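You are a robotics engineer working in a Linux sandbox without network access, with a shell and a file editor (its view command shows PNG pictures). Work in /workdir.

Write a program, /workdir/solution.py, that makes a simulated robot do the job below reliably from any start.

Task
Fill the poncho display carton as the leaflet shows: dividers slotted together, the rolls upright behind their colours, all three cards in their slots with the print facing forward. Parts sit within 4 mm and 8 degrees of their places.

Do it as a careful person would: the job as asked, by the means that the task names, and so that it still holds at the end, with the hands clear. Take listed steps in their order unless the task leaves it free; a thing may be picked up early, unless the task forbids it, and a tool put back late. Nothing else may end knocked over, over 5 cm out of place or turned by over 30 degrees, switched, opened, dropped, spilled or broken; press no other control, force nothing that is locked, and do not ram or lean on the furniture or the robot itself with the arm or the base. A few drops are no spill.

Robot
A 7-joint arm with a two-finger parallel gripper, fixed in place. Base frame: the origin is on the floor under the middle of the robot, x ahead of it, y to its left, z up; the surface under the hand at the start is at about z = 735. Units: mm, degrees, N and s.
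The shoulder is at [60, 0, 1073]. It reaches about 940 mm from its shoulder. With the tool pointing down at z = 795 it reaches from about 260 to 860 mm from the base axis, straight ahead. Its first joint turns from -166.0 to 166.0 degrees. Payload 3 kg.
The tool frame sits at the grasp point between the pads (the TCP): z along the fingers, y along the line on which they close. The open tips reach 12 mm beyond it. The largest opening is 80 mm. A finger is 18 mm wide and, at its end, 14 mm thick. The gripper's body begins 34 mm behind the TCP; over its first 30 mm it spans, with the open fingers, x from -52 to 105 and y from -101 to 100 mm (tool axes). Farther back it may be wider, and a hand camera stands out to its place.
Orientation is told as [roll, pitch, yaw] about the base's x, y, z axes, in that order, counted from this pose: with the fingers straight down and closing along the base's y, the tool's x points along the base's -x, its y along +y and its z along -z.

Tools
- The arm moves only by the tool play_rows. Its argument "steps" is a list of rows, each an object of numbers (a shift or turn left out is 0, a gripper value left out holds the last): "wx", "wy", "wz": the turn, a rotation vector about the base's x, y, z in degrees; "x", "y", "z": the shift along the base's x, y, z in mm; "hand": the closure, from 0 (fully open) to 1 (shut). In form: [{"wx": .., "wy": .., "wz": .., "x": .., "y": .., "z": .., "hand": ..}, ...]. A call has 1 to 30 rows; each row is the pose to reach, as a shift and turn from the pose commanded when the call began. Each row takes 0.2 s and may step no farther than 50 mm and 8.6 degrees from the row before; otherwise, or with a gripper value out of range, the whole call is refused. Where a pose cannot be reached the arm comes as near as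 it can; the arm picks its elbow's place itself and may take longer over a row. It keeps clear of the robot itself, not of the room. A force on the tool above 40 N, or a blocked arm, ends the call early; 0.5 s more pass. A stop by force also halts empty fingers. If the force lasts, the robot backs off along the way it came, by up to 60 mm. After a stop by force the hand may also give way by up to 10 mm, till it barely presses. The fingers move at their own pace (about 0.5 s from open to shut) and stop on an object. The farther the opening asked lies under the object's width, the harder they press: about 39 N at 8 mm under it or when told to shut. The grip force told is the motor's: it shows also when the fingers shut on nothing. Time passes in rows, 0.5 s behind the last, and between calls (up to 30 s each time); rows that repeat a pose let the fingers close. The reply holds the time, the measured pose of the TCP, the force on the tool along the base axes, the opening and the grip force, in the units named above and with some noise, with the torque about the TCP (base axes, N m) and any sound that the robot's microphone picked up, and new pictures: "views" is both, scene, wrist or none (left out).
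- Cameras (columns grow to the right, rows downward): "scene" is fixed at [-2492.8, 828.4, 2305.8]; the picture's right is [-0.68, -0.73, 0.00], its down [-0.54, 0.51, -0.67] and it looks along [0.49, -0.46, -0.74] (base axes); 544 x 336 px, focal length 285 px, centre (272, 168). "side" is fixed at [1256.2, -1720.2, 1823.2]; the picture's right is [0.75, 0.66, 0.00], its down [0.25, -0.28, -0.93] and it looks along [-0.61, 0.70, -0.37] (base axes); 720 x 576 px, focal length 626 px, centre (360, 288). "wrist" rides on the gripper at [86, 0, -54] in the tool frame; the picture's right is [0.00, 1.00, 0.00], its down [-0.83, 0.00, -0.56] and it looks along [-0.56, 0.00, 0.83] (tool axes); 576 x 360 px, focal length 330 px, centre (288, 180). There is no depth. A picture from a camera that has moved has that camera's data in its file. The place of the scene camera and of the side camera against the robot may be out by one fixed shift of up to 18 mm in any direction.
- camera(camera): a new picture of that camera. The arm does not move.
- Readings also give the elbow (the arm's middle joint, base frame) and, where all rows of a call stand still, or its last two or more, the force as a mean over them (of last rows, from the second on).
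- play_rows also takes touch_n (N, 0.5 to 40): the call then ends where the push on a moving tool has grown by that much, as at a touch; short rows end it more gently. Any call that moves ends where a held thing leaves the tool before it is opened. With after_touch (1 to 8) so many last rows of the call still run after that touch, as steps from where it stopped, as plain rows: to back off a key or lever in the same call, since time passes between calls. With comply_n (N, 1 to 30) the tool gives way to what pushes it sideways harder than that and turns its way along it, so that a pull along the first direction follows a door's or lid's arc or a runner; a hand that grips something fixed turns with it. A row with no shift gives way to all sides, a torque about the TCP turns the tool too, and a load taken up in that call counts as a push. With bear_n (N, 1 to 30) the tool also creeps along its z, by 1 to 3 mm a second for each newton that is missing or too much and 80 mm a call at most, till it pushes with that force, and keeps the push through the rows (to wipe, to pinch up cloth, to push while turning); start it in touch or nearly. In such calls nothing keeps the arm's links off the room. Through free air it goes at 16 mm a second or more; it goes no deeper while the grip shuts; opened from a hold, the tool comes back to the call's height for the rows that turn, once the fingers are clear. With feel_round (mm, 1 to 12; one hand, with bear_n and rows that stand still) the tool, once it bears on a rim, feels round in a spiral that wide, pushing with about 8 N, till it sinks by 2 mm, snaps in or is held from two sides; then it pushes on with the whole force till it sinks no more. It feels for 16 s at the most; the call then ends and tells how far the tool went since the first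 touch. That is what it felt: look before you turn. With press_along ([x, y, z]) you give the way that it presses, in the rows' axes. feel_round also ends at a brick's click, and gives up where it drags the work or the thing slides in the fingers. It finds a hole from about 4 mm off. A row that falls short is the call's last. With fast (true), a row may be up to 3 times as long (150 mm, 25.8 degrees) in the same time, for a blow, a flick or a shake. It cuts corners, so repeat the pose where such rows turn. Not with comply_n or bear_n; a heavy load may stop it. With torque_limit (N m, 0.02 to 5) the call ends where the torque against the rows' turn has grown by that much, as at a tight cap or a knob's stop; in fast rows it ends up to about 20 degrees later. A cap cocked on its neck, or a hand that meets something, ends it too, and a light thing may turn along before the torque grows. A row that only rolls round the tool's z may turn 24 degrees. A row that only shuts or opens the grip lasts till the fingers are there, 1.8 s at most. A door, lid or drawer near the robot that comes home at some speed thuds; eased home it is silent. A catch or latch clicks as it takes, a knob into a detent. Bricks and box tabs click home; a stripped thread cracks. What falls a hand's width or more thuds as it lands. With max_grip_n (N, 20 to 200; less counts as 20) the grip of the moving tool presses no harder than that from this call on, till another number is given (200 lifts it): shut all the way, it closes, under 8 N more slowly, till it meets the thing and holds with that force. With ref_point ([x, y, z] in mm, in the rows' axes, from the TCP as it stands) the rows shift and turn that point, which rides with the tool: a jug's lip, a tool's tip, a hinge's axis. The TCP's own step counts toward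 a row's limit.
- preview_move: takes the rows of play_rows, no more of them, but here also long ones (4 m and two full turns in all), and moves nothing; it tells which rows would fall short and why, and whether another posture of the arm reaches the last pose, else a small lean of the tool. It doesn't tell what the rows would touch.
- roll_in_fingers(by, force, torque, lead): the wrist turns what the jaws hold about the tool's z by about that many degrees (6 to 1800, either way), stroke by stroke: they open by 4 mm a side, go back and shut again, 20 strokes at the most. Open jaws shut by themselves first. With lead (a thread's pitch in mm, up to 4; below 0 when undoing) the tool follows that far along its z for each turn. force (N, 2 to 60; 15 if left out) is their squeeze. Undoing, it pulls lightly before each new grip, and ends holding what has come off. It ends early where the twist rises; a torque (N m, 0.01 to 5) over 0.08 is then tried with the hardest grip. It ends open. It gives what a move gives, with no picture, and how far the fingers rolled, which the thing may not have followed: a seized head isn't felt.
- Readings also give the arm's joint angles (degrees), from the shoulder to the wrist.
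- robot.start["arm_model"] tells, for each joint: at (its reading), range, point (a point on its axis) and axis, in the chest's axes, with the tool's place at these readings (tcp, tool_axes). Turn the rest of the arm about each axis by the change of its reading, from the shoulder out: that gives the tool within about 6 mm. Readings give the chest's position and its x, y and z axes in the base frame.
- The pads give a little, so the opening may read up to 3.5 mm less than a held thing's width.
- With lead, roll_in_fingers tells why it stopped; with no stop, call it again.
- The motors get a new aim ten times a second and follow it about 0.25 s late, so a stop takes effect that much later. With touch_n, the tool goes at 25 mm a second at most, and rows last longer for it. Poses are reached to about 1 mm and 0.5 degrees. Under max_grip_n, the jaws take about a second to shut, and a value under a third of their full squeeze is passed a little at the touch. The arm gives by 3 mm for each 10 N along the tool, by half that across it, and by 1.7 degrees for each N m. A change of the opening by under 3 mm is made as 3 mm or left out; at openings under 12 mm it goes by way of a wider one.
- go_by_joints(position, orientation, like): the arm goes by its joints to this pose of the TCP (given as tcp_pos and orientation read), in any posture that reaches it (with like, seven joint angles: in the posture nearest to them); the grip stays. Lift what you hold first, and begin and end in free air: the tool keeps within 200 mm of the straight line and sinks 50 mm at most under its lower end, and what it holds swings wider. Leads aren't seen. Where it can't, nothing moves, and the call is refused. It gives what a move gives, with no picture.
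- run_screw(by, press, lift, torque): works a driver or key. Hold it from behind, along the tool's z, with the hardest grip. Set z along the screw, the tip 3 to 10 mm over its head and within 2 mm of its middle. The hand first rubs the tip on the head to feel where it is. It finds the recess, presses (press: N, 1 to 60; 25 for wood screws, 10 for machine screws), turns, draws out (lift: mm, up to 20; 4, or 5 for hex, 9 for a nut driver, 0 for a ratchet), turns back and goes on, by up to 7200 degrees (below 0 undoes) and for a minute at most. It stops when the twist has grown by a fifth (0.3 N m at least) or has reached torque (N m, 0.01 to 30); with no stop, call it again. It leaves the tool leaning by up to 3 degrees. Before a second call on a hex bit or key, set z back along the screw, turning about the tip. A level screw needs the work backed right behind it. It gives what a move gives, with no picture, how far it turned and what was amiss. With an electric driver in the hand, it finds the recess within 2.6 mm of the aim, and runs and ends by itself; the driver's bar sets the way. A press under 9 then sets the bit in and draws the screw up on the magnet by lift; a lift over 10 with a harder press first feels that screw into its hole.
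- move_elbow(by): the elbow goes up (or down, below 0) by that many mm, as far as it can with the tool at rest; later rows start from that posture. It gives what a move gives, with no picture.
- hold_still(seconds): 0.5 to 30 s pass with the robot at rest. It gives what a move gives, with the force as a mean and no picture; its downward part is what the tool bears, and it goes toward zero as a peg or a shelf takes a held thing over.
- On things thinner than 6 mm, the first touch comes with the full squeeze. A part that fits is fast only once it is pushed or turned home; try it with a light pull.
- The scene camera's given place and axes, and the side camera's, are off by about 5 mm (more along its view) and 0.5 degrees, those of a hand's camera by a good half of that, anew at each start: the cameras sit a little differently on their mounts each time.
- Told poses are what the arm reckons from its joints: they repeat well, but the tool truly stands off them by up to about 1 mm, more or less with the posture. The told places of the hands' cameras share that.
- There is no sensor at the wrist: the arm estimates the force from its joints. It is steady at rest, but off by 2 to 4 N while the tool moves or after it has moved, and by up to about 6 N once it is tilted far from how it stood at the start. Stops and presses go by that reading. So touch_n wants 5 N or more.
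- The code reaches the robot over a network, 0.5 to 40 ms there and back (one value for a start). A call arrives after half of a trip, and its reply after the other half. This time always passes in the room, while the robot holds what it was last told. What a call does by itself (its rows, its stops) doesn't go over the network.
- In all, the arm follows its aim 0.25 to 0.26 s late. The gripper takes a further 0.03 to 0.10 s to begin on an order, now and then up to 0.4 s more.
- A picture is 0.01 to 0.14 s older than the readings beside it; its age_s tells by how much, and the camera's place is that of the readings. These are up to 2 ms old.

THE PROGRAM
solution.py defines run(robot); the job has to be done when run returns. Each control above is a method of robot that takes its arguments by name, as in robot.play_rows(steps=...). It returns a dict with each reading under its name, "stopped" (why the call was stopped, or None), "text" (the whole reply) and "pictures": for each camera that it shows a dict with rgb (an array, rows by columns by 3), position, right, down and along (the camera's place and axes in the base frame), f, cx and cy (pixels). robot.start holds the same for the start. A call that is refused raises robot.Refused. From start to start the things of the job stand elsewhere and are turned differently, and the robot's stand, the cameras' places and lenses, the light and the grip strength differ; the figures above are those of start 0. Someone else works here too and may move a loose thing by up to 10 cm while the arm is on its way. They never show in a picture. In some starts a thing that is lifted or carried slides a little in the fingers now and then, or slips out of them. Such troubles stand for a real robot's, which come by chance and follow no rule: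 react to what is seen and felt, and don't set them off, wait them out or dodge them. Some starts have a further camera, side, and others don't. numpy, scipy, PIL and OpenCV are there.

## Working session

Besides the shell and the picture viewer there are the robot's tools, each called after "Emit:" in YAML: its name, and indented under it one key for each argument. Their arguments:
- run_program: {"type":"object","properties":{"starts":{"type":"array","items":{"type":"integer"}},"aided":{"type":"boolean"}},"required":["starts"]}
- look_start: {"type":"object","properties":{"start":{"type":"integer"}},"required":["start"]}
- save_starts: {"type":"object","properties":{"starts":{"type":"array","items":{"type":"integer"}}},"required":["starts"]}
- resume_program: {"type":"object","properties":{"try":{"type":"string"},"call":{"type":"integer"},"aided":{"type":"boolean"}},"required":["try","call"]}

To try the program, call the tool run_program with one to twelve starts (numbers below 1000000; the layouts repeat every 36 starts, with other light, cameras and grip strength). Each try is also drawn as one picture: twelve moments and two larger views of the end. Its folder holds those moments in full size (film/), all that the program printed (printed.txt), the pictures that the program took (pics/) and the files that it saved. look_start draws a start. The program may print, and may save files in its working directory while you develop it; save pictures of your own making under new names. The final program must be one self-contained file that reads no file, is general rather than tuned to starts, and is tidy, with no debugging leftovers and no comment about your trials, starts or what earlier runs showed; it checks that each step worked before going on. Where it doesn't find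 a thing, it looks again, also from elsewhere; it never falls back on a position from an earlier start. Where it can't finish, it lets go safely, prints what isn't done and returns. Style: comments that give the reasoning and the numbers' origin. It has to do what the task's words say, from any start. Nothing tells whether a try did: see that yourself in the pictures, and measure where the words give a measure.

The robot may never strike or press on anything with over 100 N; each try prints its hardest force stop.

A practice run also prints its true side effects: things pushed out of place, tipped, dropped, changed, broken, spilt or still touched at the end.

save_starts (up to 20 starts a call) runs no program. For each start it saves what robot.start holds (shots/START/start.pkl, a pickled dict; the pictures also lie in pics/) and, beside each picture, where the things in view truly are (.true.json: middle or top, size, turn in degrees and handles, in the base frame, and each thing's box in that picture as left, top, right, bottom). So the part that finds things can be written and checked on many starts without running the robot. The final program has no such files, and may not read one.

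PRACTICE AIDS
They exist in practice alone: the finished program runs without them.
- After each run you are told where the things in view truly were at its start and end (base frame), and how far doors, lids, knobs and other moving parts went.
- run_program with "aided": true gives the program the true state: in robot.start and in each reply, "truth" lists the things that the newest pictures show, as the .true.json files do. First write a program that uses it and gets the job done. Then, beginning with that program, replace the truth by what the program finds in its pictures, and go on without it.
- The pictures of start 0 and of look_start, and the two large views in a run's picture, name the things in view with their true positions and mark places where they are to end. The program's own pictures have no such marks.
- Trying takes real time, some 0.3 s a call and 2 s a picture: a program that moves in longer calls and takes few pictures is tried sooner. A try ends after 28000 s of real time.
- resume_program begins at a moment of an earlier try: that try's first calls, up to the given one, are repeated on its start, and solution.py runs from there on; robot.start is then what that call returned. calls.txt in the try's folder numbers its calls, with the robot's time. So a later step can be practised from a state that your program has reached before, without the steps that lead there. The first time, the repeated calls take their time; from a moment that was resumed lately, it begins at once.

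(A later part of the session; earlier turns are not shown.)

```bash
cd /workdir; cat src/b_find.py src/b2_fallen.py
```

```text
# ---------------------------------------------------------------- rolls

ROLL_RADIUS, ROLL_HEIGHT, CAP_HEIGHT = 23.0, 100.0, 97.8
HUES = {'yellow': (47, 17), 'red': (357, 20), 'blue': (220, 30), 'green': (125, 45)}
Roll = namedtuple('Roll', 'colour place tint')


def colour_name(rgb):
    hue = cv2.cvtColor(np.float32([[rgb]]), cv2.COLOR_RGB2HSV)[0, 0, 0]
    return next((name for name, (middle, spread) in HUES.items() if abs(wrap(hue - middle)) < spread), None)


def tint_of(rgb):
    """A colour without its brightness."""
    level = rgb.mean(-1, keepdims=True)
    return (rgb - level) / (level + 3)


def find_rolls(view, ground, half_x, half_y):
    """The rolls that stand upright on the ground frame's x-y plane, told by their black caps."""
    frame = ground @ pose(z=CAP_HEIGHT)
    colours, x, y = view.plan(frame, half_x + 14, half_y + 14, 1.0)
    chroma = np.nan_to_num(np.ptp(colours, axis=2))
    angles = np.radians(np.arange(0, 360, 30))
    circle = np.c_[np.cos(angles), np.sin(angles)]
    ring = np.sort([shifted(chroma, *(10.0 * way)) for way in circle], axis=0)[2]
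    score = cv2.blur((ring - cv2.blur(chroma, (5, 5))) / (ring + 30), (3, 3))
    rolls = []
    while score.max() > 0.3:
        row, column = np.unravel_index(score.argmax(), score.shape)
        cv2.circle(score, (int(column), int(row)), 15, 0, -1)
        middle = np.array([x[row], y[column], 0.0])
        spokes = np.c_[circle, np.zeros(len(circle))]
        round_cap = np.nan_to_num(view.colours(apply(frame, middle + 10.0 * spokes)))
        names = [colour_name(rgb) for rgb in round_cap]
        colour = max(HUES, key=names.count)
        if names.count(colour) < 10:
            continue
        radii = np.arange(1.5, 10.5, 0.1)
        for _ in range(2):
            level = np.nan_to_num(view.colours(apply(frame, middle + spokes[:, None] * radii[:, None])).max(2))
            half = (level[:, :5].mean(1) + level[:, -5:].mean(1)) / 2
            edge = radii[0] + 0.1 * (level < half[:, None]).sum(1)
            middle = middle + 2 * (edge[:, None] * spokes).mean(0)
        dark = level[:, 0].mean() < 0.7 * np.median(level[:, -1])
        if dark and 4.2 < edge.mean() < 7.5 and edge.std() < 1.0:
            rolls.append(Roll(colour, apply(ground, middle), np.median(tint_of(round_cap), 0)))
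    return rolls


def roll_shows(view, roll):
    """Whether the cap and the colour round it lie where they should; this also works at a flat angle."""
    sideways = 11.0 * unit(np.cross(roll.place - view.camera[:3, 3], (0, 0, 1)))
    cap, *beside = np.nan_to_num(view.colours(roll.place + [0, 0, CAP_HEIGHT] + np.outer((0, -1, 1), sideways)))
    return all(colour_name(rgb) == roll.colour and np.ptp(cap) < 0.5 * np.ptp(rgb) for rgb in beside)


# ---------------------------------------------------------------- dividers and cards

THICKNESS = 3.0


def outline_score(view, foot, sheet, shifts, gap, leaning=True):
    """How clearly the ends and the top edge of an upright sheet show, for each shift (x, y, 0) of it.

    The sheet stands along the frame's y with its foot's middle at the origin, and is seen from -x.
    Colours are compared `gap` mm to either side of each edge. With `leaning`, the shift along x
    is that of the top alone.
    """
    def contrast(points, across):
        share = np.ones_like(points)
        if leaning:
            share[:, 0] = points[:, 2] / sheet.height
        spots = shifts[..., None, :] * share + points
        inner, outer = (np.log(view.colours(apply(foot, spots + way * gap * np.array(across))) + 10)
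                        for way in (-1, 1))
        return np.nan_to_num(np.abs(inner - outer).max(-1)).clip(0, 0.6).mean(-1)

    heights = (6.0, 26.0) if sheet.tab < sheet.length else (sheet.height - 22, sheet.height - 3)
    score = 1.0
    for side in (-1, 1):
        end, corner = side * sheet.tab / 2, side * sheet.length / 2
        score = score * contrast(np.linspace(*((-THICKNESS / 2, end, z) for z in heights), 8), (0, side, 0))
        score = score * contrast(np.linspace(*((THICKNESS / 2, part * corner, sheet.height)
                                               for part in (0.4, 0.9)), 8), (1, 0, 0))
    return score ** 0.25


def shift_grid(half_x, half_y, pitch):
    x, y = (np.arange(-half, half + pitch / 2, pitch) for half in (half_x, half_y))
    return np.stack([*np.meshgrid(x, y, indexing='ij'), np.zeros((len(x), len(y)))], -1)


def peak(grid, score):
    """The middle of the highest hill of a score over a grid, and its height."""
    top = np.unravel_index(score.argmax(), score.shape)
    weight = np.maximum(score - 0.8 * score[top], 0) * (np.linalg.norm(grid - grid[top], axis=-1) < 3.0) + 1e-12
    return (grid * weight[..., None]).sum((0, 1)) / weight.sum(), score[top]


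# ---------------------------------------------------------------- things that have fallen
# A guess is six numbers: the thing's middle, and its turns about its length (roll), its width
# (slope) and the vertical.

def axes_of(guesses):
    """For each guess, three rows: the directions of its length, its width and its thickness."""
    return Rotation.from_euler('xyz', guesses[:, 3:], degrees=True).inv().as_matrix()


def frame_of(guess):
    """The frame in a thing's middle: x through its thickness, y along its length, z along its width."""
    frame = pose(*guess[:3])
    frame[:3, :3] = axes_of(guess[None])[0][[2, 0, 1]].T
    return frame


def look_up(view, image, middles, axes, points):
    """The image's values at points given along each guess's axes; NaN outside the picture."""
    turn = view.camera[:3, :3].astype(np.float32)
    seen = np.float32(points) @ (np.float32(axes) @ turn) + np.float32(middles - view.camera[:3, 3])[:, None] @ turn
    pixels = seen[..., :2] * (view.focal / seen[..., 2:]) + view.centre
    return cv2.remap(image, np.float32(pixels), None, cv2.INTER_LINEAR,
                     borderMode=cv2.BORDER_CONSTANT, borderValue=(np.nan,) * 4)


def scatter(rng, mat, places, size):
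    """Guesses round the places (on the mat's plan): flat, steep or sloping, on the mat, the stands or the carton."""
    count = len(places)
    roll = rng.choice((0, 0, 45, 90, 90, 135), count) + rng.normal(0, 14, count) + rng.choice((0, 180), count)
    slope = rng.normal(0, rng.choice((4, 20), count))
    turn = heading(mat) + rng.choice((-90, 90), count) + rng.normal(0, rng.choice((5, 90), count))
    rise = np.abs(np.sin(np.radians([slope, roll]))).T @ size / 2 + rng.choice((0, 0, 10, 10, 62), count)
    return np.c_[apply(mat, np.c_[places, rise]), roll, slope, turn]


def climb(score, guesses, rng, gaps):
    """Breed the best guesses, judged ever more finely; gives the winner and its score."""
    def rate(guesses, gap):
        return np.concatenate([score(guesses[first:first + 5000], gap) for first in range(0, len(guesses), 5000)])

    for stage, gap in enumerate(gaps):
        guesses = guesses[np.argsort(-rate(guesses, gap))]
        niches = np.round(np.c_[guesses[:, :3] / 15, 2 * axes_of(guesses)[:, :2].reshape(-1, 6)]).astype(int)
        guesses = guesses[np.sort(np.unique(niches, axis=0, return_index=True)[1])[:max(20, 2500 >> stage)]]
        for _ in range(5 + 2 * stage):
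            steps = rng.normal(size=(len(guesses), 16, 6)) * gap * np.array([0.6, 0.6, 0.6, 1.5, 0.5, 0.5])
            steps[..., :3] += rng.normal(0, gap, (len(guesses), 16, 1)) * axes_of(guesses)[:, :1]
            trials = guesses[:, None] + steps * np.linspace(0, 1, 16)[:, None]
            scores = rate(trials.reshape(-1, 6), gap).reshape(-1, 16)
            guesses = trials[np.arange(len(trials)), scores.argmax(1)]
    return guesses[scores.max(1).argmax()], scores.max()


def likeness(view, tint):
    """How well each pixel's tint agrees, from 0 to 1."""
    off = np.linalg.norm(tint_of(view.rgb) - tint, axis=2) / max(np.linalg.norm(tint), 0.3)
    return np.float32(2.4 - 4 * off).clip(0, 1)


def sheet_score(views, sheet, tints, panels):
    images = []
    for view in views:
        unexplained = np.ones(view.rgb.shape[:2], np.uint8)
        cv2.polylines(unexplained, np.int32(np.round(view.project(panels))), True, 0)
        images.append(np.dstack([np.log(view.rgb[..., (RED, BLUE)] + 10), cv2.distanceTransform(unexplained, cv2.DIST_L2, 3),
                                 np.max([likeness(view, tint) for tint in tints], 0)]))
    half = np.array([sheet.length, sheet.height]) / 2
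    face = np.array([(x * sheet.tab / 2, y * half[1], 0) for x in (-0.8, -0.4, 0, 0.4, 0.8) for y in (-0.6, 0, 0.6)])

    def score(guesses, gap):
        middles, axes = guesses[:, :3], axes_of(guesses)
        count = 4 if gap > 6 else 8
        spread = (np.arange(count) + 0.5) / count * 2 - 1
        total = 1.0
        for out, way in ((1, -1), (1, 1), (0, -1), (0, 1)):
            along, outward, length = axes[:, 1 - out], way * axes[:, out], half[1 - out]
            centres = middles + half[out] * outward
            if sheet.tab < sheet.length and (out, way) == (1, -1):
                length = sheet.tab / 2
            elif sheet.tab < sheet.length and out == 0:
                centres, length = centres + 15 * along, length - 15
            points = [(length * part, step, 0) for step in (-gap, gap) for part in spread]
            found, weights = 0.0, 0.7
            for view, image in zip(views, images):
                across = np.cross(along, view.camera[:3, 3] - centres)
                across /= np.linalg.norm(across, axis=1, keepdims=True)
                opening, thick = (across * outward).sum(1), THICKNESS * np.abs((across * axes[:, 2]).sum(1))
                across *= np.sign(opening)[:, None]
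                inner, outer = np.split(look_up(view, image, centres + across * thick[:, None] / 2,
                                                np.stack([along, across, outward], 1), points), 2, 1)
                fresh = ((inner[..., 2] + outer[..., 2] - 2 * gap - 2) / 3).clip(0.35, 1)
                edge = fresh * inner[..., 3] * (np.abs(inner - outer)[..., :2].mean(-1) / 0.2).clip(0, 1)
                weight = ((np.abs(opening) * half[out] + thick) / (3 * gap + 4)).clip(0, 1)
                found = found + weight * np.nan_to_num(edge).mean(1)
                weights = weights + weight * np.isfinite(edge).mean(1)
            total = total * (0.1 + found / weights)
        alike = np.stack([look_up(view, image, middles, axes, face)[..., 3] for view, image in zip(views, images)])
        alike = np.nansum(alike, (0, 2)) / (np.isfinite(alike).sum((0, 2)) + 1)
        return total ** 0.25 * np.minimum(alike / 0.7, 1) ** 2
    return score


def right_way_round(views, sheet, middle):
    """Of the four ways in which a sheet fits its outline, the foot frame whose holes and print are seen best."""
    def evidence(foot, view):
        sight = unit(apply(inverse(foot), view.camera[:3, 3]) - (0, 0, sheet.height / 2))[0]
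        plain = np.median(np.log(view.colours(apply(foot, patch(sheet.tab / 2 - 4, 6, sheet.height - 4))) + 10), 0)

        def oddness(points):
            return np.abs(np.log(view.colours(apply(foot, points)) + 10) - plain).mean(1).clip(0, 0.5).mean()

        holes = oddness(sheet.holes) if len(sheet.holes) else 0.0
        ink = oddness(sheet.ink) - 0.06 if len(sheet.ink) and sight < 0 else 0.0
        return np.nan_to_num(sight ** 2 * (holes + ink))

    feet = [middle @ pose(rx=over, rz=turn) @ pose(z=-sheet.height / 2) for over in (0, 180) for turn in (0, 180)]
    log('WAYS', np.array([sum(evidence(foot, view) for view in views) for foot in feet]))
    return max(feet, key=lambda foot: sum(evidence(foot, view) for view in views))


def roll_patches(gap):
    """Patches of points (along, across, toward the camera) on a roll and round it, each with the share of colour due."""
    def skin(heights, inset=gap):
        return [(z - 50, (ROLL_RADIUS - inset) * np.sin(angle), (ROLL_RADIUS - inset) * np.cos(angle))
                for z in heights for angle in np.radians((-80, -40, 0, 40, 80))]

    round_it = [(z - 50, side * (ROLL_RADIUS + gap), 0) for z in (10, 68, 80) for side in (-1, 1)]
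    ends = [(-50 - gap, 0, 23 + gap), (-50 - gap, 0, -23 - gap), (50 + gap, 0, 0)]
    return skin((1 + gap, 18 - gap)), skin((59 + gap, 87 - gap)), skin((19 + gap, 57 - gap), 0), round_it + ends


def roll_score(views, tint, known):
    masks = []
    for view in views:
        mask = likeness(view, tint)
        for outline in known:
            cv2.fillConvexPoly(mask, cv2.convexHull(np.int32(np.round(view.project(outline)))), np.nan)
        masks.append(mask)

    def score(guesses, gap):
        patches = roll_patches(gap)
        member = np.repeat(np.eye(4), [len(patch) for patch in patches], 0)
        middles, along = guesses[:, :3], axes_of(guesses)[:, 0]
        right, seen = 0.0, 4.0
        for view, mask in zip(views, masks):
            across = np.cross(view.camera[:3, 3] - middles, along)
            across /= np.linalg.norm(across, axis=1, keepdims=True)
            found = look_up(view, mask, middles, np.stack([along, across, np.cross(along, across)], 1), np.vstack(patches))
            right = right + np.nan_to_num(np.abs(found - member[:, 2:].sum(1))) @ member
            seen = seen + np.isfinite(found) @ member
        return (right / seen).prod(1)
    return score
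```

```bash
cd /workdir; cat src/d_mend.py src/z_dev.py dev/x_drop.py dev/x_rec.py dev/x_a.py; ls runs
```

```text
    # ------------------------------------------------------------ after a mishap

    def views_round(self, place):
        """Pictures of a place from all sides that the arm reaches."""
        self.arm.set_jaws(80)
        views = []
        for yaw, pitch in ((-80, 0), (0, 0), (0, 30), (90, 0), (180, 0)):
            tools = [self.at_travel_height(looking_at(place, heading(self.mat) + yaw + turn, 380, pitch))
                     for turn in (0, -20, 20, -40, 40)]
            tool = next(filter(reachable, tools), None)
            if tool is not None:
                self.go(tool)
                views.append(self.arm.look())
        return views

    def search(self, views, scoring, way, size, gaps):
        """The frame and the score of a thing that lies near a way (two points on the mat's plan).

        The pictures are added to, round the best guess, and the search is made again with all of them.
        """
        def best(*earlier):
            def in_front_of_leaflet(guesses, gap):
                return score(guesses, gap) * (apply(inverse(self.mat), guesses[:, :3])[:, 0] < 150)

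            score = scoring(views)
            places = np.linspace(*way, 250000) + self.rng.normal(0, 70, (250000, 2))
            guesses = np.vstack([scatter(self.rng, self.mat, places, np.array(size)), *earlier])
            return climb(in_front_of_leaflet, guesses, self.rng, gaps)

        guess, clarity = best()
        log('FIRST', apply(inverse(self.mat), guess[:3]), clarity)
        views += self.views_round(guess[:3])
        guess, clarity = best(guess + self.rng.normal(0, 3, (3000, 6)))
        log('FOUND', apply(inverse(self.mat), guess[:3]), *(axes_of(guess[None])[0, ::2] @ self.mat[:3, :3]), clarity)
        return frame_of(guess), clarity

    def find_fallen_sheet(self, sheet):
        tints = [self.tints[sheet.name]] + [self.tints['ONE SIZE card']] * ('card' in sheet.name)
        panels = np.array([apply(foot, np.array([(0, -1, 0), (0, 1, 0), (0, 1, 2), (0, -1, 2)]) * (0, length, height) / 2)
                           for foot, length, height in self.panels(sheet)])
        views = []
        for middle, last in ((170, 0), (-40, -250)):
            views += self.views_round(apply(self.mat, (-40, middle, 20)))
            middle, clarity = self.search(views, lambda views: sheet_score(views, sheet, tints, panels),
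                                          (sheet.stand[:2, 3], (-40, last)), (sheet.length, sheet.height),
                                          (10, 7, 5, 4, 3, 2.2, 1.6, 1.2))
            if clarity > 0.5:
                return right_way_round(views, sheet, middle)
        raise Trouble(f'the {sheet.name} was not found')

    def ways_to_stand(self, sheet):
        """The ways in which a sheet can go into its stand, with the regrips that each leaves to do."""
        for quarters in (0, 1, -1, 2):
            for turn in (0, 180):
                foot = (pose(z=(sheet.length if quarters % 2 else sheet.height) / 2, rx=90 * quarters, rz=turn)
                        @ pose(z=-sheet.height / 2))
                yield max(abs(quarters), turn > 0 and 'card' in sheet.name), foot

    def plan_rescue(self, sheet, foot):
        """The hand's poses and openings that pick a fallen sheet up, and then the tool's pose against its stand."""
        face, clutter = patch(sheet.length / 2, 0, sheet.height, pitch=4), self.clutter(sheet)
        face = face[(np.abs(face[:, 1]) <= sheet.tab / 2) | (face[:, 2] >= 30)]
        rim = patch(sheet.length / 2 - 12, 12 + 30 * (sheet.tab < sheet.length), sheet.height - 12, pitch=14)
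        rim = rim[((rim == rim.min(0)) | (rim == rim.max(0)))[:, 1:].any(1)]
        stand, options = self.mat @ sheet.stand, []
        for point, angle, side in product(rim, range(-180, 180, 15), (90, -90)):
            grip = pose(*point, rx=angle) @ pose(rz=side) @ DOWN
            if (foot @ grip)[2, 2] > 0.4 or room_for(grip, 20, face) < 5:
                continue
            for regrips, standing in self.ways_to_stand(sheet):
                tool = stand @ standing @ grip
                if tool[2, 2] < -0.2 and self.has_room(tool, 14, clutter, 3) and reachable(raised(tool, 45)):
                    options += [(40 * regrips + 20 * tool[2, 2] + abs(point[1]) / 10 + wedge + opening / 20,
                                 wedge, opening, grip, standing)
                                for wedge in (0, 15, 30, 45, 55) for opening in (16, 26, 50, 80)]
                    break
        for cost, wedge, opening, grip, standing in sorted(options, key=lambda option: option[0]):
            stages = scoop(foot, grip, face, wedge, opening)
            entry = stages[0][0]
            if (all(reachable(tool) for tool, _ in stages) and reachable(raised(stages[-1][0], 40))
                    and room_for(entry, opening, apply(foot, face)) > 3
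                    and all(self.has_room(tool, opening, clutter) for tool in (entry, entry @ pose(z=-30), stages[-1][0]))):
                log('RESCUE', cost, wedge, opening, grip[:3, 3], grip[:3, 2], standing[:3, 2], entry[:3, 2] @ self.mat[:3, :3])
                return stages, standing @ grip
        raise Trouble(f'the {sheet.name} lies where the fingers cannot get under it')

    def put_in_stand(self, sheet, grip):
        arm = self.arm
        for _ in range(3):
            grip = self.level_on_mat(sheet, grip)
            standing = self.mat @ sheet.stand @ grip
            self.go(raised(standing, 35))
            for across in (0.0, -1.0, 1.0, -2.0, 2.0):
                tool = pose(*(across * self.mat[:3, 0])) @ standing
                self.move(raised(tool, 18), step=8)
                arm.move(tool, step=3, touch_n=7)
                log('STAND', across, (arm.tool - tool)[2, 3])
                if (arm.tool - tool)[2, 3] < 5:
                    arm.set_jaws(14)
                    self.move(arm.aim @ pose(z=-40), step=12)
                    return
        raise Trouble(f'the {sheet.name} does not go back into its stand')

    def restand(self, sheet):
        """Find a sheet that is not where it should be, and bring it back into its stand."""
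        arm = self.arm
        for _ in range(6):
            foot = self.find_fallen_sheet(sheet)
            off = inverse(self.mat @ sheet.stand) @ foot
            log('OFF', off[:3, 3], off[0, 0], off[2, 2])
            if (np.all(np.abs(off[:3, 3]) < (5, 22, 4)) and off[2, 2] > 0.98
                    and (off[0, 0] > 0 or 'divider' in sheet.name)):
                return
            stages, grip = self.plan_rescue(sheet, foot)
            entry, opening = stages[0]
            arm.set_jaws(opening)
            self.go(within_reach(raised(entry @ pose(z=-40), 30)))
            self.move(entry @ pose(z=-40))
            arm.look()  # dev
            arm.move(entry, step=4, touch_n=8)
            log('ENTRY', difference(entry, arm.tool)[0])
            arm.look()  # dev
            for tool, opening in stages[1:]:
                self.move(tool, opening=opening)
            arm.look()  # dev
            if arm.grasp(THICKNESS, 40):
                self.travel = TRAVEL + 90
                self.move(raised(arm.aim, 40), step=8)
                arm.look()  # dev
                self.put_in_stand(sheet, grip)
                self.travel = TRAVEL + 30
            else:
                log('SCOOP MISSED')
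                self.let_go(22)

    def find_fallen_rolls(self):
        """Look for the rolls that stand neither on the mat nor in their cells."""
        self.fallen, views = [], []
        for colour in HUES:
            wanted = sum(cell.colour == colour and cell.name not in self.done for cell in CELLS)
            for _ in range(wanted - sum(roll.colour == colour for roll in self.rolls)):
                for v in (-280, -40) * (not views):
                    views += self.views_round(apply(self.mat, (-40, v, 20)))
                middle, clarity = self.search(views, lambda views: roll_score(views, self.tints[colour], self.roll_outlines()),
                                              ((-40, -380), (-40, 80)), (ROLL_HEIGHT, 0), (9, 7, 5, 4, 3, 2.2))
                if clarity > 0.13:
                    self.fallen.append(middle @ pose(rx=-90) @ pose(z=-ROLL_HEIGHT / 2))

    def plan_raising(self, foot):
        """The tool's poses for taking a fallen roll and for standing it on the mat; None if it is hemmed in."""
        clutter = self.clutter(foot)
        for lean, height in product((0, 20, 35, 45, 55, 65, 75, 90), (ROLL_GRIP, 62, 45)):
            options = []
            for way, turn in product((-1, 1), range(0, 360, 10)):
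                grip = pose(z=height, ry=way * lean) @ DOWN
                tool = foot @ pose(rz=turn) @ grip
                if (abs(tool[2, 1]) < 0.3 and tool[2, 2] < -0.6 and reachable(tool) and reachable(raised(tool, 60))
                        and room_for(grip, 50, ROLL_OUTLINE) > 1):
                    room = room_for(tool, 62, clutter, min(self.mat[2, 3], apply(foot, ROLL_OUTLINE)[:, 2].min()))
                    if room > 3:
                        options.append((min(room, 10) - 10 * abs(tool[2, 1]), tool, grip))
            if options:
                _, tool, grip = max(options, key=lambda option: option[0])
                log('RAISE', lean, height, _, tool[:3, 2] @ self.mat[:3, :3])
                with suppress(Trouble):
                    return tool, self.free_spot(ROLL_OUTLINE[:24], grip, 60, foot) @ grip
        return None

    def tidy_rolls(self):
        """Take stock of the rolls and stand up those that have fallen, as far as there is room."""
        for _ in range(6):
            self.done += [name for name in self.filled_cells() if name not in self.done]
            self.survey_rolls()
            self.find_fallen_rolls()
            plan = next(filter(None, map(self.plan_raising, self.fallen)), None)
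            if plan is None:
                return
            tool, standing = plan
            self.arm.set_jaws(62)
            self.go(raised(tool, 60))
            self.arm.look()  # dev
            self.arm.move(tool, step=6, touch_n=8)
            log('REACHED', difference(tool, self.arm.tool)[0])
            if self.arm.grasp(2 * ROLL_RADIUS, 25):
                self.travel = TRAVEL + 20
                self.move(raised(tool, 60), step=15)
                self.set_roll_down(standing)
            else:
                log('ROLL MISSED')
                self.let_go(62)

    # ------------------------------------------------------------ all of it

    def recover(self, trouble, opening):
        log('TROUBLE', trouble)
        self.mishaps += 1
        if self.arm.held_width or self.mishaps > 8:
            raise trouble
        self.let_go(opening)

    def fit_sheets(self, sheets):
        for sheet in sheets:
            in_doubt = False
            while sheet.name not in self.done:
                try:
                    if in_doubt:
                        self.restand(sheet)
                    foot = self.see_sheet(sheet, self.mat @ sheet.stand, 25)
                    if foot is None:
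                        raise Trouble(f'the {sheet.name} is not in its stand')
                    self.fit_sheet(sheet, foot)
                    self.done.append(sheet.name)
                except Trouble as trouble:
                    self.recover(trouble, 22)
                    in_doubt = in_doubt or not isinstance(trouble, Lost)

    def fit_rolls(self):
        in_doubt = False
        while any(cell.name not in self.done for cell in CELLS):
            try:
                if in_doubt:
                    self.tidy_rolls()
                    in_doubt = False
                    continue
                empty = [cell for cell in CELLS if cell.name not in self.done]
                cell = next((cell for cell in empty if any(roll.colour == cell.colour for roll in self.rolls)), empty[0])
                self.fit_roll(cell)
                self.done.append(cell.name)
            except Trouble as trouble:
                self.recover(trouble, 60)
                in_doubt = True

    def do(self):
        self.calibrate()
        self.find_mat()
        self.survey_rolls()
        self.fit_sheets(DIVIDERS)
        self.fit_rolls()
        self.fit_sheets(CARDS)
        filled = self.filled_cells()
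        cards = [card.name for card in CARDS if self.see_sheet(card, self.carton @ card.seat, 4) is not None]
        log('FINAL', len(filled), len(cards))
        self.look_at(self.carton, (0, 0, RIM), 0, 330)


def run(robot):
    Job(robot).do()


# ======== development wrapper ========
import pickle, sys, traceback
np.set_printoptions(precision=2, suppress=True, linewidth=200)
_LOG, _PICS, _N = [], [], [0]
def _fmt(a): return f'{a:.2f}' if isinstance(a, (float, np.floating)) else str(a)
def log(*a): _LOG.append('## ' + ' '.join(map(_fmt, a)))
class _Spy:
    def __init__(s, robot): s._r = robot; s.start = robot.start; s.Refused = robot.Refused
    def __getattr__(s, name):
        f = getattr(s._r, name)
        def call(**kw):
            r = f(**kw); _N[0] += 1
            who = '/'.join(fr.name for fr in traceback.extract_stack()[:-1] if fr.name not in ('run', 'do', '<module>', 'move') and fr.filename == __file__)[-60:]
            job = _JOB[0]; p = np.array(r.get('tcp_pos', [0, 0, 0]))
            if job is not None and job.carton is not None: p = apply(inverse(job.carton), p)
            k = {a: b for a, b in kw.items() if a not in ('steps', 'position', 'orientation', 'like', 'views')}
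            line = f"{_N[0]} t={r.get('time_s')} {who} {k or ''} p={p} F={r.get('contact_force')} w={r.get('gripper_width')} g={r.get('grip_force')} q3={r.get('joint angles', [0]*7)[2]}"
            if r.get('stopped'): line += ' STOP: ' + (r['stopped'][:17] + ' touch' if 'as much as was asked' in r['stopped'] else r['stopped'][:200])
            for l in r.get('text', '').split('\n'):
                if 'sound' in l.lower() or 'heard' in l.lower(): line += ' | ' + l
            if r.get('pictures', {}).get('wrist') is not None:
                q = r['pictures']['wrist']; line += f' PIC {len(_PICS)}'
                _PICS.append(dict(q, rgb=np.asarray(q['rgb'], np.uint8), name=who.replace('/look', '').split('/')[-1], who=who, call=_N[0], tool=pose(*r['tcp_pos'], *r['orientation']) @ DOWN,
                                  width=r['gripper_width'], mount=job.arm.mount, bench=job.carton, truth=r.get('truth')))
            _LOG.append(line)
            return r
        return call
_JOB = [None]
_init = Job.__init__
def _init2(self, robot): _init(self, robot); _JOB[0] = self
Job.__init__ = _init2
_run = run
def run(robot):
    try: _run(_Spy(robot))
    except Exception: log(traceback.format_exc()); print(traceback.format_exc()[-120:])
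    finally:
        open('log.txt', 'w').write('\n'.join(_LOG) + '\n')
        for p in _PICS: p['rgb'] = cv2.imencode('.png', p['rgb'])[1]
        pickle.dump(_PICS, open('pics.pkl', 'wb'))


def drop(self, t, target_yaw):
    """Emulate a slip t seconds after the lift, on the real path."""
    arm = self.arm
    start = arm.aim
    high = self.at_travel_height(start)
    goal = looking_at(apply(self.carton, (0, 0, RIM)), heading(self.carton) + target_yaw, 300)
    if t < 2.3:
        a, b, f = start, raised(start, np.interp(t, (0.7, 1.3, 1.8), (-26, -24, 0))), 1.0
    elif t < 3.7:
        a, b, f = start, high, min(1.0, (t - 2.3) / 1.0)
    else:
        self.move(high); a, b, f = high, goal, (t - 3.7) / 1.8
    shift, turn = difference(a, b)
    n = int(max(np.linalg.norm(shift) / 40, np.linalg.norm(turn) / 7)) + 1
    rows = []
    for i in range(1, int(f * n) + 3):
        T = between(a, b, min(1, i / n))
        rows.append(dict(zip(('x', 'y', 'z', 'wx', 'wy', 'wz'), np.concatenate(difference(arm.aim, T)).tolist())))
        if i > f * n + 1: rows[-1]['hand'] = 1 - (arm.held_width + 10) / 80
    arm.held_width = None
    arm.note(arm.robot.play_rows(steps=rows)); arm.aim = T
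    log('DROP', t, apply(inverse(self.mat), between(a, b, f)[:3, 3]))
    return between(a, b, f)[:3, 3]


_take_sheet, _take_roll, _recover = Job.take_sheet, Job.take_roll, Job.recover
DROPS = {}


def take_sheet(self, sheet, foot):
    grip, side = _take_sheet(self, sheet, foot)
    if sheet.name in DROPS:
        log('DROPPING', sheet.name)
        drop(self, DROPS.pop(sheet.name), wrap(side + heading(sheet.seat), 45))
        raise Lost('forced drop')
    return grip, side


def take_roll(self, colour):
    grip, lean = _take_roll(self, colour)
    if DROPS.get(colour):
        log('DROPPING', colour)
        drop(self, DROPS[colour].pop(), 45)
        raise Lost('forced drop')
    return grip, lean


def recover(self, trouble, opening):
    if 'forced' in str(trouble): self.mishaps = 4
    _recover(self, trouble, opening)


Job.take_sheet, Job.take_roll, Job.recover = take_sheet, take_roll, recover


def begin(self):
    self.calibrate(); self.find_mat(); self.survey_rolls()
    log('MAT', list(map(float, self.mat.ravel())))
    return np.random.default_rng(int(self.arm.robot.start['pictures']['wrist']['rgb'].sum()))


def do(self):
    rng = begin(self)
    if rng.random() < 0.5:
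        for sheet in DIVIDERS[rng.integers(3):]: DROPS[sheet.name] = rng.uniform(4.3, 5.3)
        self.fit_sheets(DIVIDERS)
    else:
        self.fit_sheets(DIVIDERS)
        for colour in HUES: DROPS[colour] = list(rng.uniform(3.0, 5.0, 1))
        self.fit_rolls()
    DROPS['header card'] = rng.uniform(1, 4.5)
    self.fit_sheets(CARDS[:1])
Job.do = do
002_start1
004_start0
005_start0
006_start18
007_start18
008_start18
009_start0
009_start10
009_start12
009_start19
009_start28
009_start32
010_start0
011_start0
012_start1
012_start2
012_start3
012_start4
012_start5
012_start6
013_start13
013_start16
013_start19
013_start3
013_start35
013_start7
014_start36
014_start39
014_start43
014_start45
014_start47
014_start49
014_start52
014_start55
014_start56
014_start58
014_start63
014_start66
015_start100
015_start101
015_start102
015_start103
015_start104
015_start105
015_start106
015_start107
015_start108
015_start109
016_start100
016_start101
016_start104
016_start107
017_start100
017_start104
017_start106
018_start100
018_start104
019_start110
019_start111
019_start112
019_start113
019_start114
019_start115
019_start116
019_start117
019_start118
019_start119
020_start120
020_start121
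020_start122
020_start123
020_start124
020_start125
020_start126
020_start127
```

```bash
cd /workdir; ls runs/020_start126; sed -n 200,330p runs/020_start126/log.txt | cut -c1-230
```

```text
calls.txt
film
film.png
log.txt
pics
pics.pkl
printed.txt
solution.py
166 t=264.4 fit_rolls/fit_roll/take_roll/take_roll/go  p=[-145.98 -188.17  162.19] F=[0.0, -1.4, -0.2] w=59.5 g=0.1 q3=-5.5
167 t=265.3 fit_rolls/fit_roll/take_roll/take_roll/look  p=[-145.91 -188.24  163.09] F=[0.3, -1.5, -0.3] w=59.5 g=0.2 q3=-5.5 PIC 40
## roll yellow 0 [-0.11 -0.08  0.  ]
168 t=266.2 fit_rolls/fit_roll/take_roll/take_roll  p=[-146.13 -188.74  120.19] F=[-0.8, -0.1, -0.4] w=59.5 g=0.0 q3=-5.3
169 t=268.4 fit_rolls/fit_roll/take_roll/take_roll {'touch_n': 8} p=[-146.12 -187.89   77.89] F=[-1.1, -0.1, 0.2] w=59.5 g=0.1 q3=-4.3
170 t=269.9 fit_rolls/fit_roll/take_roll/take_roll/grasp/set_jaws {'max_grip_n': 25} p=[-146.26 -187.89   77.89] F=[-0.9, 0.0, -0.1] w=45.5 g=25.0 q3=-4.3
171 t=271.0 fit_rolls/fit_roll/take_roll/take_roll  p=[-146.41 -187.75  107.99] F=[-1.2, 1.1, -1.3] w=45.5 g=24.6 q3=-4.7
172 t=272.3 fit_rolls/fit_roll/check_carton/look_at/go  p=[-146.12 -188.03  230.19] F=[-0.3, -1.0, -1.3] w=45.5 g=25.4 q3=-4.4
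173 t=274.1 fit_rolls/fit_roll/check_carton/look_at/go/swing  p=[-58.57 -59.54 256.69] F=[-0.5, 0.3, -2.0] w=45.5 g=25.0 q3=0.7
174 t=275.8 fit_rolls/fit_roll/check_carton/look_at/look  p=[-58.36 -58.34 257.69] F=[-0.5, 0.3, -1.0] w=45.5 g=25.3 q3=0.8 PIC 41
## track 19 [-0.12 -0.37] -0.03
175 t=277.7 fit_rolls/fit_roll  p=[ 53.37  80.32 159.99] F=[-0.3, 0.2, -0.7] w=45.5 g=25.3 q3=8.7
176 t=278.6 fit_rolls/fit_roll/look  p=[ 53.22  79.76 159.69] F=[0.2, 0.2, -1.2] w=45.5 g=25.2 q3=8.7 PIC 42
177 t=282.8 fit_rolls/fit_roll {'touch_n': 9} p=[53.22 78.91 82.09] F=[0.2, 0.7, 1.1] w=45.5 g=24.4 q3=6.2 STOP: stopped in row 14 touch
## placed yellow True 0.09
178 t=283.7 fit_rolls/fit_roll/let_go/set_jaws {'max_grip_n': 200} p=[53.15 78.84 81.99] F=[0.3, 0.8, 0.6] w=53.5 g=0.1 q3=6.2
179 t=285.0 fit_rolls/fit_roll/let_go  p=[ 52.66  79.76 121.39] F=[-0.4, 0.7, 0.3] w=53.5 g=0.1 q3=7.1
180 t=285.9 fit_rolls/fit_roll/take_roll/take_roll/set_jaws {'max_grip_n': 200} p=[ 52.8   79.76 121.59] F=[-0.3, 0.8, 0.4] w=59.5 g=0.0 q3=7.1
181 t=287.1 fit_rolls/fit_roll/take_roll/take_roll/go  p=[ 52.37  79.62 229.59] F=[-1.7, -0.4, 0.1] w=59.5 g=0.0 q3=8.9
182 t=289.8 fit_rolls/fit_roll/take_roll/take_roll/go/swing  p=[-158.19 -359.52  230.19] F=[-0.6, 0.5, -1.2] w=59.5 g=0.0 q3=-11.0
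183 t=291.4 fit_rolls/fit_roll/take_roll/take_roll/go  p=[-158.27 -360.58  162.99] F=[0.1, 1.3, 0.5] w=59.5 g=0.0 q3=-10.4
184 t=292.3 fit_rolls/fit_roll/take_roll/take_roll/look  p=[-158.2  -360.51  162.99] F=[-0.1, 1.3, 0.5] w=59.5 g=0.0 q3=-10.4 PIC 43
## roll yellow 0 [ 0.39 -0.62  0.  ]
185 t=293.3 fit_rolls/fit_roll/take_roll/take_roll  p=[-158.56 -361.    119.79] F=[-0.3, 0.0, -0.9] w=59.5 g=0.1 q3=-9.4
186 t=295.5 fit_rolls/fit_roll/take_roll/take_roll {'touch_n': 8} p=[-159.48 -361.49   78.39] F=[-0.1, 0.3, 0.4] w=59.5 g=0.0 q3=-8.0
187 t=296.9 fit_rolls/fit_roll/take_roll/take_roll/grasp/set_jaws {'max_grip_n': 25} p=[-159.4  -360.85   77.99] F=[0.8, 0.5, -0.7] w=45.5 g=24.8 q3=-8.0
188 t=298.0 fit_rolls/fit_roll/take_roll/take_roll  p=[-159.19 -360.93  107.49] F=[-0.5, 0.1, -3.3] w=45.4 g=25.0 q3=-8.6
189 t=299.3 fit_rolls/fit_roll/check_carton/look_at/go  p=[-159.4  -360.85  229.29] F=[0.6, 0.6, -2.6] w=45.4 g=25.1 q3=-9.4
190 t=301.0 fit_rolls/fit_roll/check_carton/look_at/go/swing  p=[-57.91 -57.72 257.49] F=[-0.7, 0.6, -0.4] w=45.4 g=25.9 q3=1.6
191 t=301.9 fit_rolls/fit_roll/check_carton/look_at/look  p=[-57.84 -58.36 257.39] F=[-0.7, 0.7, -0.5] w=45.4 g=24.7 q3=1.5 PIC 44
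## track 19 [0.14 0.36] -0.00
192 t=303.6 fit_rolls/fit_roll  p=[  0.68  79.72 160.19] F=[0.0, 0.1, -0.6] w=45.4 g=24.9 q3=10.3
193 t=304.6 fit_rolls/fit_roll/look  p=[  0.4   79.3  160.09] F=[-0.2, 0.2, -0.9] w=45.4 g=25.4 q3=10.3 PIC 45
194 t=308.8 fit_rolls/fit_roll {'touch_n': 9} p=[ 0.26 79.86 81.79] F=[-0.9, 1.7, 0.0] w=45.4 g=25.2 q3=7.0 STOP: stopped in row 14 touch
## placed yellow True -0.21
195 t=309.7 fit_rolls/fit_roll/let_go/set_jaws {'max_grip_n': 200} p=[ 0.12 79.44 81.69] F=[0.0, 0.8, -0.7] w=54.4 g=0.1 q3=7.0
196 t=311.0 fit_rolls/fit_roll/let_go  p=[ -0.03  79.02 121.69] F=[-0.4, 3.2, -0.8] w=54.4 g=0.1 q3=8.2
197 t=311.9 fit_rolls/fit_roll/take_roll/take_roll/set_jaws {'max_grip_n': 200} p=[  0.12  79.02 121.79] F=[-0.4, 3.3, -0.9] w=60.4 g=0.1 q3=8.2
198 t=313.0 fit_rolls/fit_roll/take_roll/take_roll/go  p=[ -0.1   78.66 229.19] F=[0.2, 0.3, -1.2] w=60.4 g=0.0 q3=9.9
199 t=315.3 fit_rolls/fit_roll/take_roll/take_roll/go/swing  p=[  18.83 -269.47  229.79] F=[-0.9, 0.4, -1.5] w=60.4 g=0.0 q3=1.0
200 t=317.0 fit_rolls/fit_roll/take_roll/take_roll/go  p=[  17.97 -271.31  162.99] F=[-0.6, -0.4, -0.4] w=60.4 g=0.0 q3=1.2
201 t=317.9 fit_rolls/fit_roll/take_roll/take_roll/look  p=[  18.04 -271.09  162.99] F=[-0.6, -0.5, -0.4] w=60.4 g=0.0 q3=1.2 PIC 46
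## roll yellow 0 [ 0.14 -0.32  0.  ]
202 t=318.8 fit_rolls/fit_roll/take_roll/take_roll  p=[  18.46 -271.24  120.69] F=[0.3, -1.1, -0.1] w=60.4 g=0.1 q3=1.3
203 t=321.0 fit_rolls/fit_roll/take_roll/take_roll {'touch_n': 8} p=[  18.46 -271.1    78.39] F=[-1.5, 1.2, 0.5] w=60.4 g=0.2 q3=1.4
204 t=322.4 fit_rolls/fit_roll/take_roll/take_roll/grasp/set_jaws {'max_grip_n': 25} p=[  18.39 -271.03   78.39] F=[-1.9, 1.1, 0.6] w=45.4 g=24.7 q3=1.4
205 t=323.5 fit_rolls/fit_roll/take_roll/take_roll  p=[  18.25 -271.02  108.29] F=[-0.7, 0.1, -0.5] w=45.4 g=24.3 q3=1.7
206 t=324.8 fit_rolls/fit_roll/check_carton/look_at/go  p=[  17.76 -271.09  229.49] F=[0.4, 1.2, -2.8] w=45.4 g=24.8 q3=2.6
207 t=326.3 fit_rolls/fit_roll/check_carton/look_at/go/swing  p=[-58.9  -58.37 257.49] F=[-1.0, -0.9, -2.6] w=45.4 g=24.5 q3=-0.4
208 t=327.2 fit_rolls/fit_roll/check_carton/look_at/look  p=[-58.76 -58.23 257.09] F=[-0.8, -0.3, -2.4] w=45.4 g=25.5 q3=-0.4 PIC 47
## track 17 [-0.09 -0.31] 0.00
209 t=329.0 fit_rolls/fit_roll  p=[-53.17  79.95 159.99] F=[-1.1, 1.6, -0.9] w=45.4 g=25.1 q3=9.5
210 t=329.9 fit_rolls/fit_roll/look  p=[-53.25  79.59 160.29] F=[-1.0, 1.6, -0.9] w=45.4 g=25.2 q3=9.5 PIC 48
211 t=333.9 fit_rolls/fit_roll {'touch_n': 9} p=[-52.54  80.01  81.99] F=[-0.7, 2.4, -0.9] w=45.4 g=24.7 q3=8.3 STOP: stopped in row 14 touch
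## placed yellow True -0.01
212 t=334.9 fit_rolls/fit_roll/let_go/set_jaws {'max_grip_n': 200} p=[-52.61  79.52  81.89] F=[-0.5, 1.7, -2.0] w=54.2 g=0.0 q3=8.3
213 t=336.2 fit_rolls/fit_roll/let_go  p=[-53.25  79.73 121.59] F=[0.6, 0.8, -2.2] w=54.2 g=0.1 q3=9.8
214 t=337.1 fit_rolls/fit_roll/take_roll/take_roll/set_jaws {'max_grip_n': 200} p=[-53.11  79.73 121.89] F=[0.8, 0.9, -2.2] w=60.2 g=0.1 q3=9.8
215 t=338.2 fit_rolls/fit_roll/take_roll/take_roll/go  p=[-53.67  79.17 229.89] F=[-0.8, 1.2, -2.0] w=60.2 g=0.1 q3=11.1
216 t=340.4 fit_rolls/fit_roll/take_roll/take_roll/go/swing  p=[ -63.   -187.58  229.99] F=[0.4, 0.4, -0.4] w=60.2 g=0.0 q3=-4.5
217 t=342.1 fit_rolls/fit_roll/take_roll/take_roll/go  p=[ -62.93 -188.22  163.09] F=[-1.8, 1.1, -1.5] w=60.2 g=0.0 q3=-4.1
218 t=343.0 fit_rolls/fit_roll/take_roll/take_roll/look  p=[ -62.86 -188.14  163.09] F=[-1.8, 1.1, -1.4] w=60.2 g=0.1 q3=-4.1 PIC 49
## roll red 0 [-0.01 -0.32  0.  ]
219 t=343.9 fit_rolls/fit_roll/take_roll/take_roll  p=[ -63.07 -189.06  120.09] F=[-1.9, 0.8, -0.9] w=60.2 g=0.0 q3=0.8
220 t=346.1 fit_rolls/fit_roll/take_roll/take_roll {'touch_n': 8} p=[ -63.14 -188.85   78.49] F=[0.9, 0.4, -0.6] w=60.2 g=0.0 q3=0.9
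221 t=347.5 fit_rolls/fit_roll/take_roll/take_roll/grasp/set_jaws {'max_grip_n': 25} p=[ -63.21 -188.78   78.49] F=[1.0, 0.9, -0.5] w=45.6 g=24.8 q3=0.9
222 t=348.6 fit_rolls/fit_roll/take_roll/take_roll  p=[ -63.49 -188.35  108.29] F=[1.2, 0.7, -1.4] w=45.6 g=25.0 q3=1.2
## DROPPING red
223 t=350.1 fit_rolls/fit_roll/take_roll/drop  p=[ -63.57 -188.71  230.59] F=[0.0, 2.5, -1.3] w=45.6 g=25.2 q3=1.9
224 t=351.7 fit_rolls/fit_roll/take_roll/drop  p=[-59.83 -91.29 250.69] F=[-0.8, 1.4, -0.1] w=55.6 g=0.0 q3=7.8 | heard: thud
## DROP 4.39 [ -60.04 -140.2   240.38]
## TROUBLE forced drop
225 t=352.4 fit_rolls/recover/recover/let_go/set_jaws {'max_grip_n': 200} p=[-59.9  -91.36 250.59] F=[-0.8, 1.4, -0.1] w=59.6 g=0.0 q3=7.8
226 t=353.7 fit_rolls/recover/recover/let_go  p=[-59.69 -91.14 290.99] F=[1.4, -0.4, -2.8] w=59.6 g=0.0 q3=7.6
227 t=354.6 fit_rolls/tidy_rolls/filled_cells/set_jaws {'max_grip_n': 200} p=[-59.69 -91.14 290.89] F=[1.5, -0.4, -2.7] w=79.6 g=0.0 q3=7.6
228 t=356.0 fit_rolls/tidy_rolls/filled_cells/look_at/go/swing  p=[  0.53   2.39 303.29] F=[-0.2, 1.4, -2.1] w=79.6 g=0.1 q3=19.0
229 t=356.9 fit_rolls/tidy_rolls/filled_cells/look_at/look  p=[  0.53   2.25 303.49] F=[-0.2, 1.2, -2.1] w=79.6 g=0.0 q3=19.0 PIC 50
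## track 13 [-0.17  0.25] -0.02
## cells 3
230 t=359.4 fit_rolls/tidy_rolls/filled_cells/look_at/go/swing  p=[ -5.67   0.33 353.29] F=[-0.3, 0.3, -1.7] w=79.6 g=0.1 q3=4.7
231 t=360.3 fit_rolls/tidy_rolls/filled_cells/look_at/look  p=[ -5.67   0.33 353.39] F=[-0.1, 0.2, -1.9] w=79.6 g=0.1 q3=4.7 PIC 51
## track 20 [0.03 0.24] 0.00
## cells 3
232 t=361.9 fit_rolls/tidy_rolls/survey_rolls/look_at/go/swing  p=[ -91.48 -269.4   353.19] F=[-0.5, -0.1, -1.2] w=79.6 g=0.0 q3=-8.1
233 t=362.8 fit_rolls/tidy_rolls/survey_rolls/look_at/look  p=[ -91.48 -269.26  353.09] F=[-0.5, -0.2, -1.0] w=79.6 g=0.1 q3=-8.0 PIC 52
## rolls 8 filled 3
234 t=365.4 fit_rolls/tidy_rolls/survey_rolls/look_at/go/swing  p=[ -31.79 -253.07  439.19] F=[-2.4, 1.9, -0.4] w=79.6 g=0.2 q3=-3.4
235 t=366.3 fit_rolls/tidy_rolls/survey_rolls/look_at/look  p=[ -31.93 -253.21  438.99] F=[-2.4, 2.0, -0.4] w=79.6 g=0.0 q3=-3.4 PIC 53
## rolls 8 filled 3
236 t=369.4 fit_rolls/tidy_rolls/survey_rolls/look_at/go/swing  p=[-73.79 -58.49 436.69] F=[0.6, 1.3, -3.0] w=79.6 g=0.2 q3=7.4
237 t=370.3 fit_rolls/tidy_rolls/survey_rolls/look_at/look  p=[-73.44 -58.84 436.89] F=[0.6, 1.1, -2.6] w=79.6 g=0.0 q3=7.4 PIC 54
## rolls 9 filled 3
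238 t=371.4 fit_rolls/fit_roll/take_roll/take_roll/set_jaws {'max_grip_n': 200} p=[-73.44 -58.84 436.89] F=[0.7, 1.2, -2.6] w=59.6 g=0.1 q3=7.4
239 t=373.4 fit_rolls/fit_roll/take_roll/take_roll/go/swing  p=[ -43.54 -120.15  229.89] F=[-1.3, 1.3, -1.1] w=59.6 g=0.1 q3=3.0
240 t=374.5 fit_rolls/fit_roll/take_roll/take_roll/go  p=[ -42.69 -120.43  171.69] F=[-0.9, 0.6, 1.8] w=59.6 g=0.1 q3=3.2 STOP: stopped in row 2: the force on the tool passed its limit at 40 N (the readings are from after the stop
## TROUBLE the arm was stopped in row 2: the force on the tool passed its limit at 40 N (the readings are from after the stop); the commanded pose is now the measured one
241 t=375.8 fit_rolls/recover/recover/let_go  p=[ -42.76 -120.22  210.79] F=[-0.1, 0.3, -1.4] w=59.6 g=0.1 q3=3.4
242 t=376.8 fit_rolls/tidy_rolls/filled_cells/set_jaws {'max_grip_n': 200} p=[ -42.76 -120.22  210.79] F=[-0.2, 0.3, -1.2] w=79.6 g=0.0 q3=3.4
243 t=377.5 fit_rolls/tidy_rolls/filled_cells/look_at/go  p=[ -42.69 -120.43  229.19] F=[0.0, 0.3, -1.4] w=79.6 g=0.0 q3=3.5
244 t=378.8 fit_rolls/tidy_rolls/filled_cells/look_at/go/swing  p=[ -0.39   2.54 303.99] F=[-0.6, 0.1, -1.2] w=79.6 g=0.2 q3=15.0
245 t=379.7 fit_rolls/tidy_rolls/filled_cells/look_at/look  p=[ -0.39   2.26 303.89] F=[-0.4, 0.4, -0.8] w=79.6 g=0.0 q3=15.0 PIC 55
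## track 12 [-0.28 -0.47] -0.07
## cells 3
246 t=382.1 fit_rolls/tidy_rolls/filled_cells/look_at/go/swing  p=[ -5.85  -0.29 353.09] F=[0.2, 1.5, -1.8] w=79.6 g=0.0 q3=2.8
247 t=383.0 fit_rolls/tidy_rolls/filled_cells/look_at/look  p=[ -5.71  -0.29 352.89] F=[0.2, 1.4, -1.9] w=79.6 g=0.1 q3=2.9 PIC 56
## track 20 [0.49 0.13] -0.04
## cells 3
248 t=384.6 fit_rolls/tidy_rolls/survey_rolls/look_at/go/swing  p=[ -91.87 -269.8   353.19] F=[1.4, 2.3, -1.7] w=79.6 g=0.0 q3=-9.8
249 t=385.5 fit_rolls/tidy_rolls/survey_rolls/look_at/look  p=[ -91.45 -268.53  353.09] F=[0.9, 1.5, -0.9] w=79.6 g=0.0 q3=-9.7 PIC 57
## rolls 8 filled 3
250 t=388.1 fit_rolls/tidy_rolls/survey_rolls/look_at/go/swing  p=[ -31.3  -252.86  439.89] F=[-1.0, 1.9, -1.9] w=79.6 g=0.0 q3=-4.8
251 t=389.0 fit_rolls/tidy_rolls/survey_rolls/look_at/look  p=[ -31.44 -253.    439.69] F=[-1.0, 1.9, -1.9] w=79.6 g=0.1 q3=-4.8 PIC 58
## rolls 8 filled 3
252 t=392.1 fit_rolls/tidy_rolls/survey_rolls/look_at/go/swing  p=[-73.68 -58.35 436.49] F=[-1.7, 1.4, -1.1] w=79.6 g=0.0 q3=6.0
253 t=393.0 fit_rolls/tidy_rolls/survey_rolls/look_at/look  p=[-73.53 -58.64 436.69] F=[-1.6, 1.4, -1.2] w=79.6 g=0.0 q3=6.0 PIC 59
## rolls 9 filled 3
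254 t=394.1 fit_rolls/fit_roll/take_roll/take_roll/set_jaws {'max_grip_n': 200} p=[-73.53 -58.64 436.69] F=[-1.6, 1.3, -1.1] w=59.6 g=0.1 q3=6.0
255 t=396.0 fit_rolls/fit_roll/take_roll/take_roll/go/swing  p=[ -43.09 -120.59  230.19] F=[-0.4, 0.8, 1.1] w=59.6 g=0.0 q3=1.6
256 t=397.2 fit_rolls/fit_roll/take_roll/take_roll/go  p=[ -43.23 -120.59  171.69] F=[-1.8, -0.5, -0.4] w=59.8 g=0.2 q3=1.8 STOP: stopped in row 2: the force on the tool passed its limit at 40 N (the readings are from after the st
## TROUBLE the arm was stopped in row 2: the force on the tool passed its limit at 40 N (the readings are from after the stop); the commanded pose is now the measured one
257 t=398.5 fit_rolls/recover/recover/let_go  p=[ -43.16 -120.66  211.19] F=[-0.2, 1.0, -1.5] w=59.6 g=0.1 q3=2.0
258 t=399.4 fit_rolls/tidy_rolls/filled_cells/set_jaws {'max_grip_n': 200} p=[ -43.09 -120.74  211.19] F=[-0.1, 1.1, -1.3] w=79.6 g=0.0 q3=2.0
259 t=400.1 fit_rolls/tidy_rolls/filled_cells/look_at/go  p=[ -42.95 -120.74  230.09] F=[0.0, -0.1, -1.1] w=79.6 g=0.1 q3=2.1
260 t=401.6 fit_rolls/tidy_rolls/filled_cells/look_at/go/swing  p=[ -0.46   2.61 303.89] F=[-2.5, 2.6, -0.9] w=79.6 g=0.0 q3=13.7
261 t=402.6 fit_rolls/tidy_rolls/filled_cells/look_at/look  p=[  0.03   2.39 303.99] F=[-3.0, 2.7, -0.5] w=79.6 g=0.0 q3=13.7 PIC 60
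## track 11 [-0.12 -0.04] 0.07
## cells 3
262 t=404.9 fit_rolls/tidy_rolls/filled_cells/look_at/go/swing  p=[ -5.3   -0.02 352.89] F=[-0.2, -0.5, -1.3] w=79.6 g=0.1 q3=2.5
263 t=405.8 fit_rolls/tidy_rolls/filled_cells/look_at/look  p=[ -5.3   -0.02 352.79] F=[-0.3, -0.6, -1.3] w=79.6 g=0.0 q3=2.5 PIC 61
## track 20 [-0.31  0.21] 0.08
## cells 3
```

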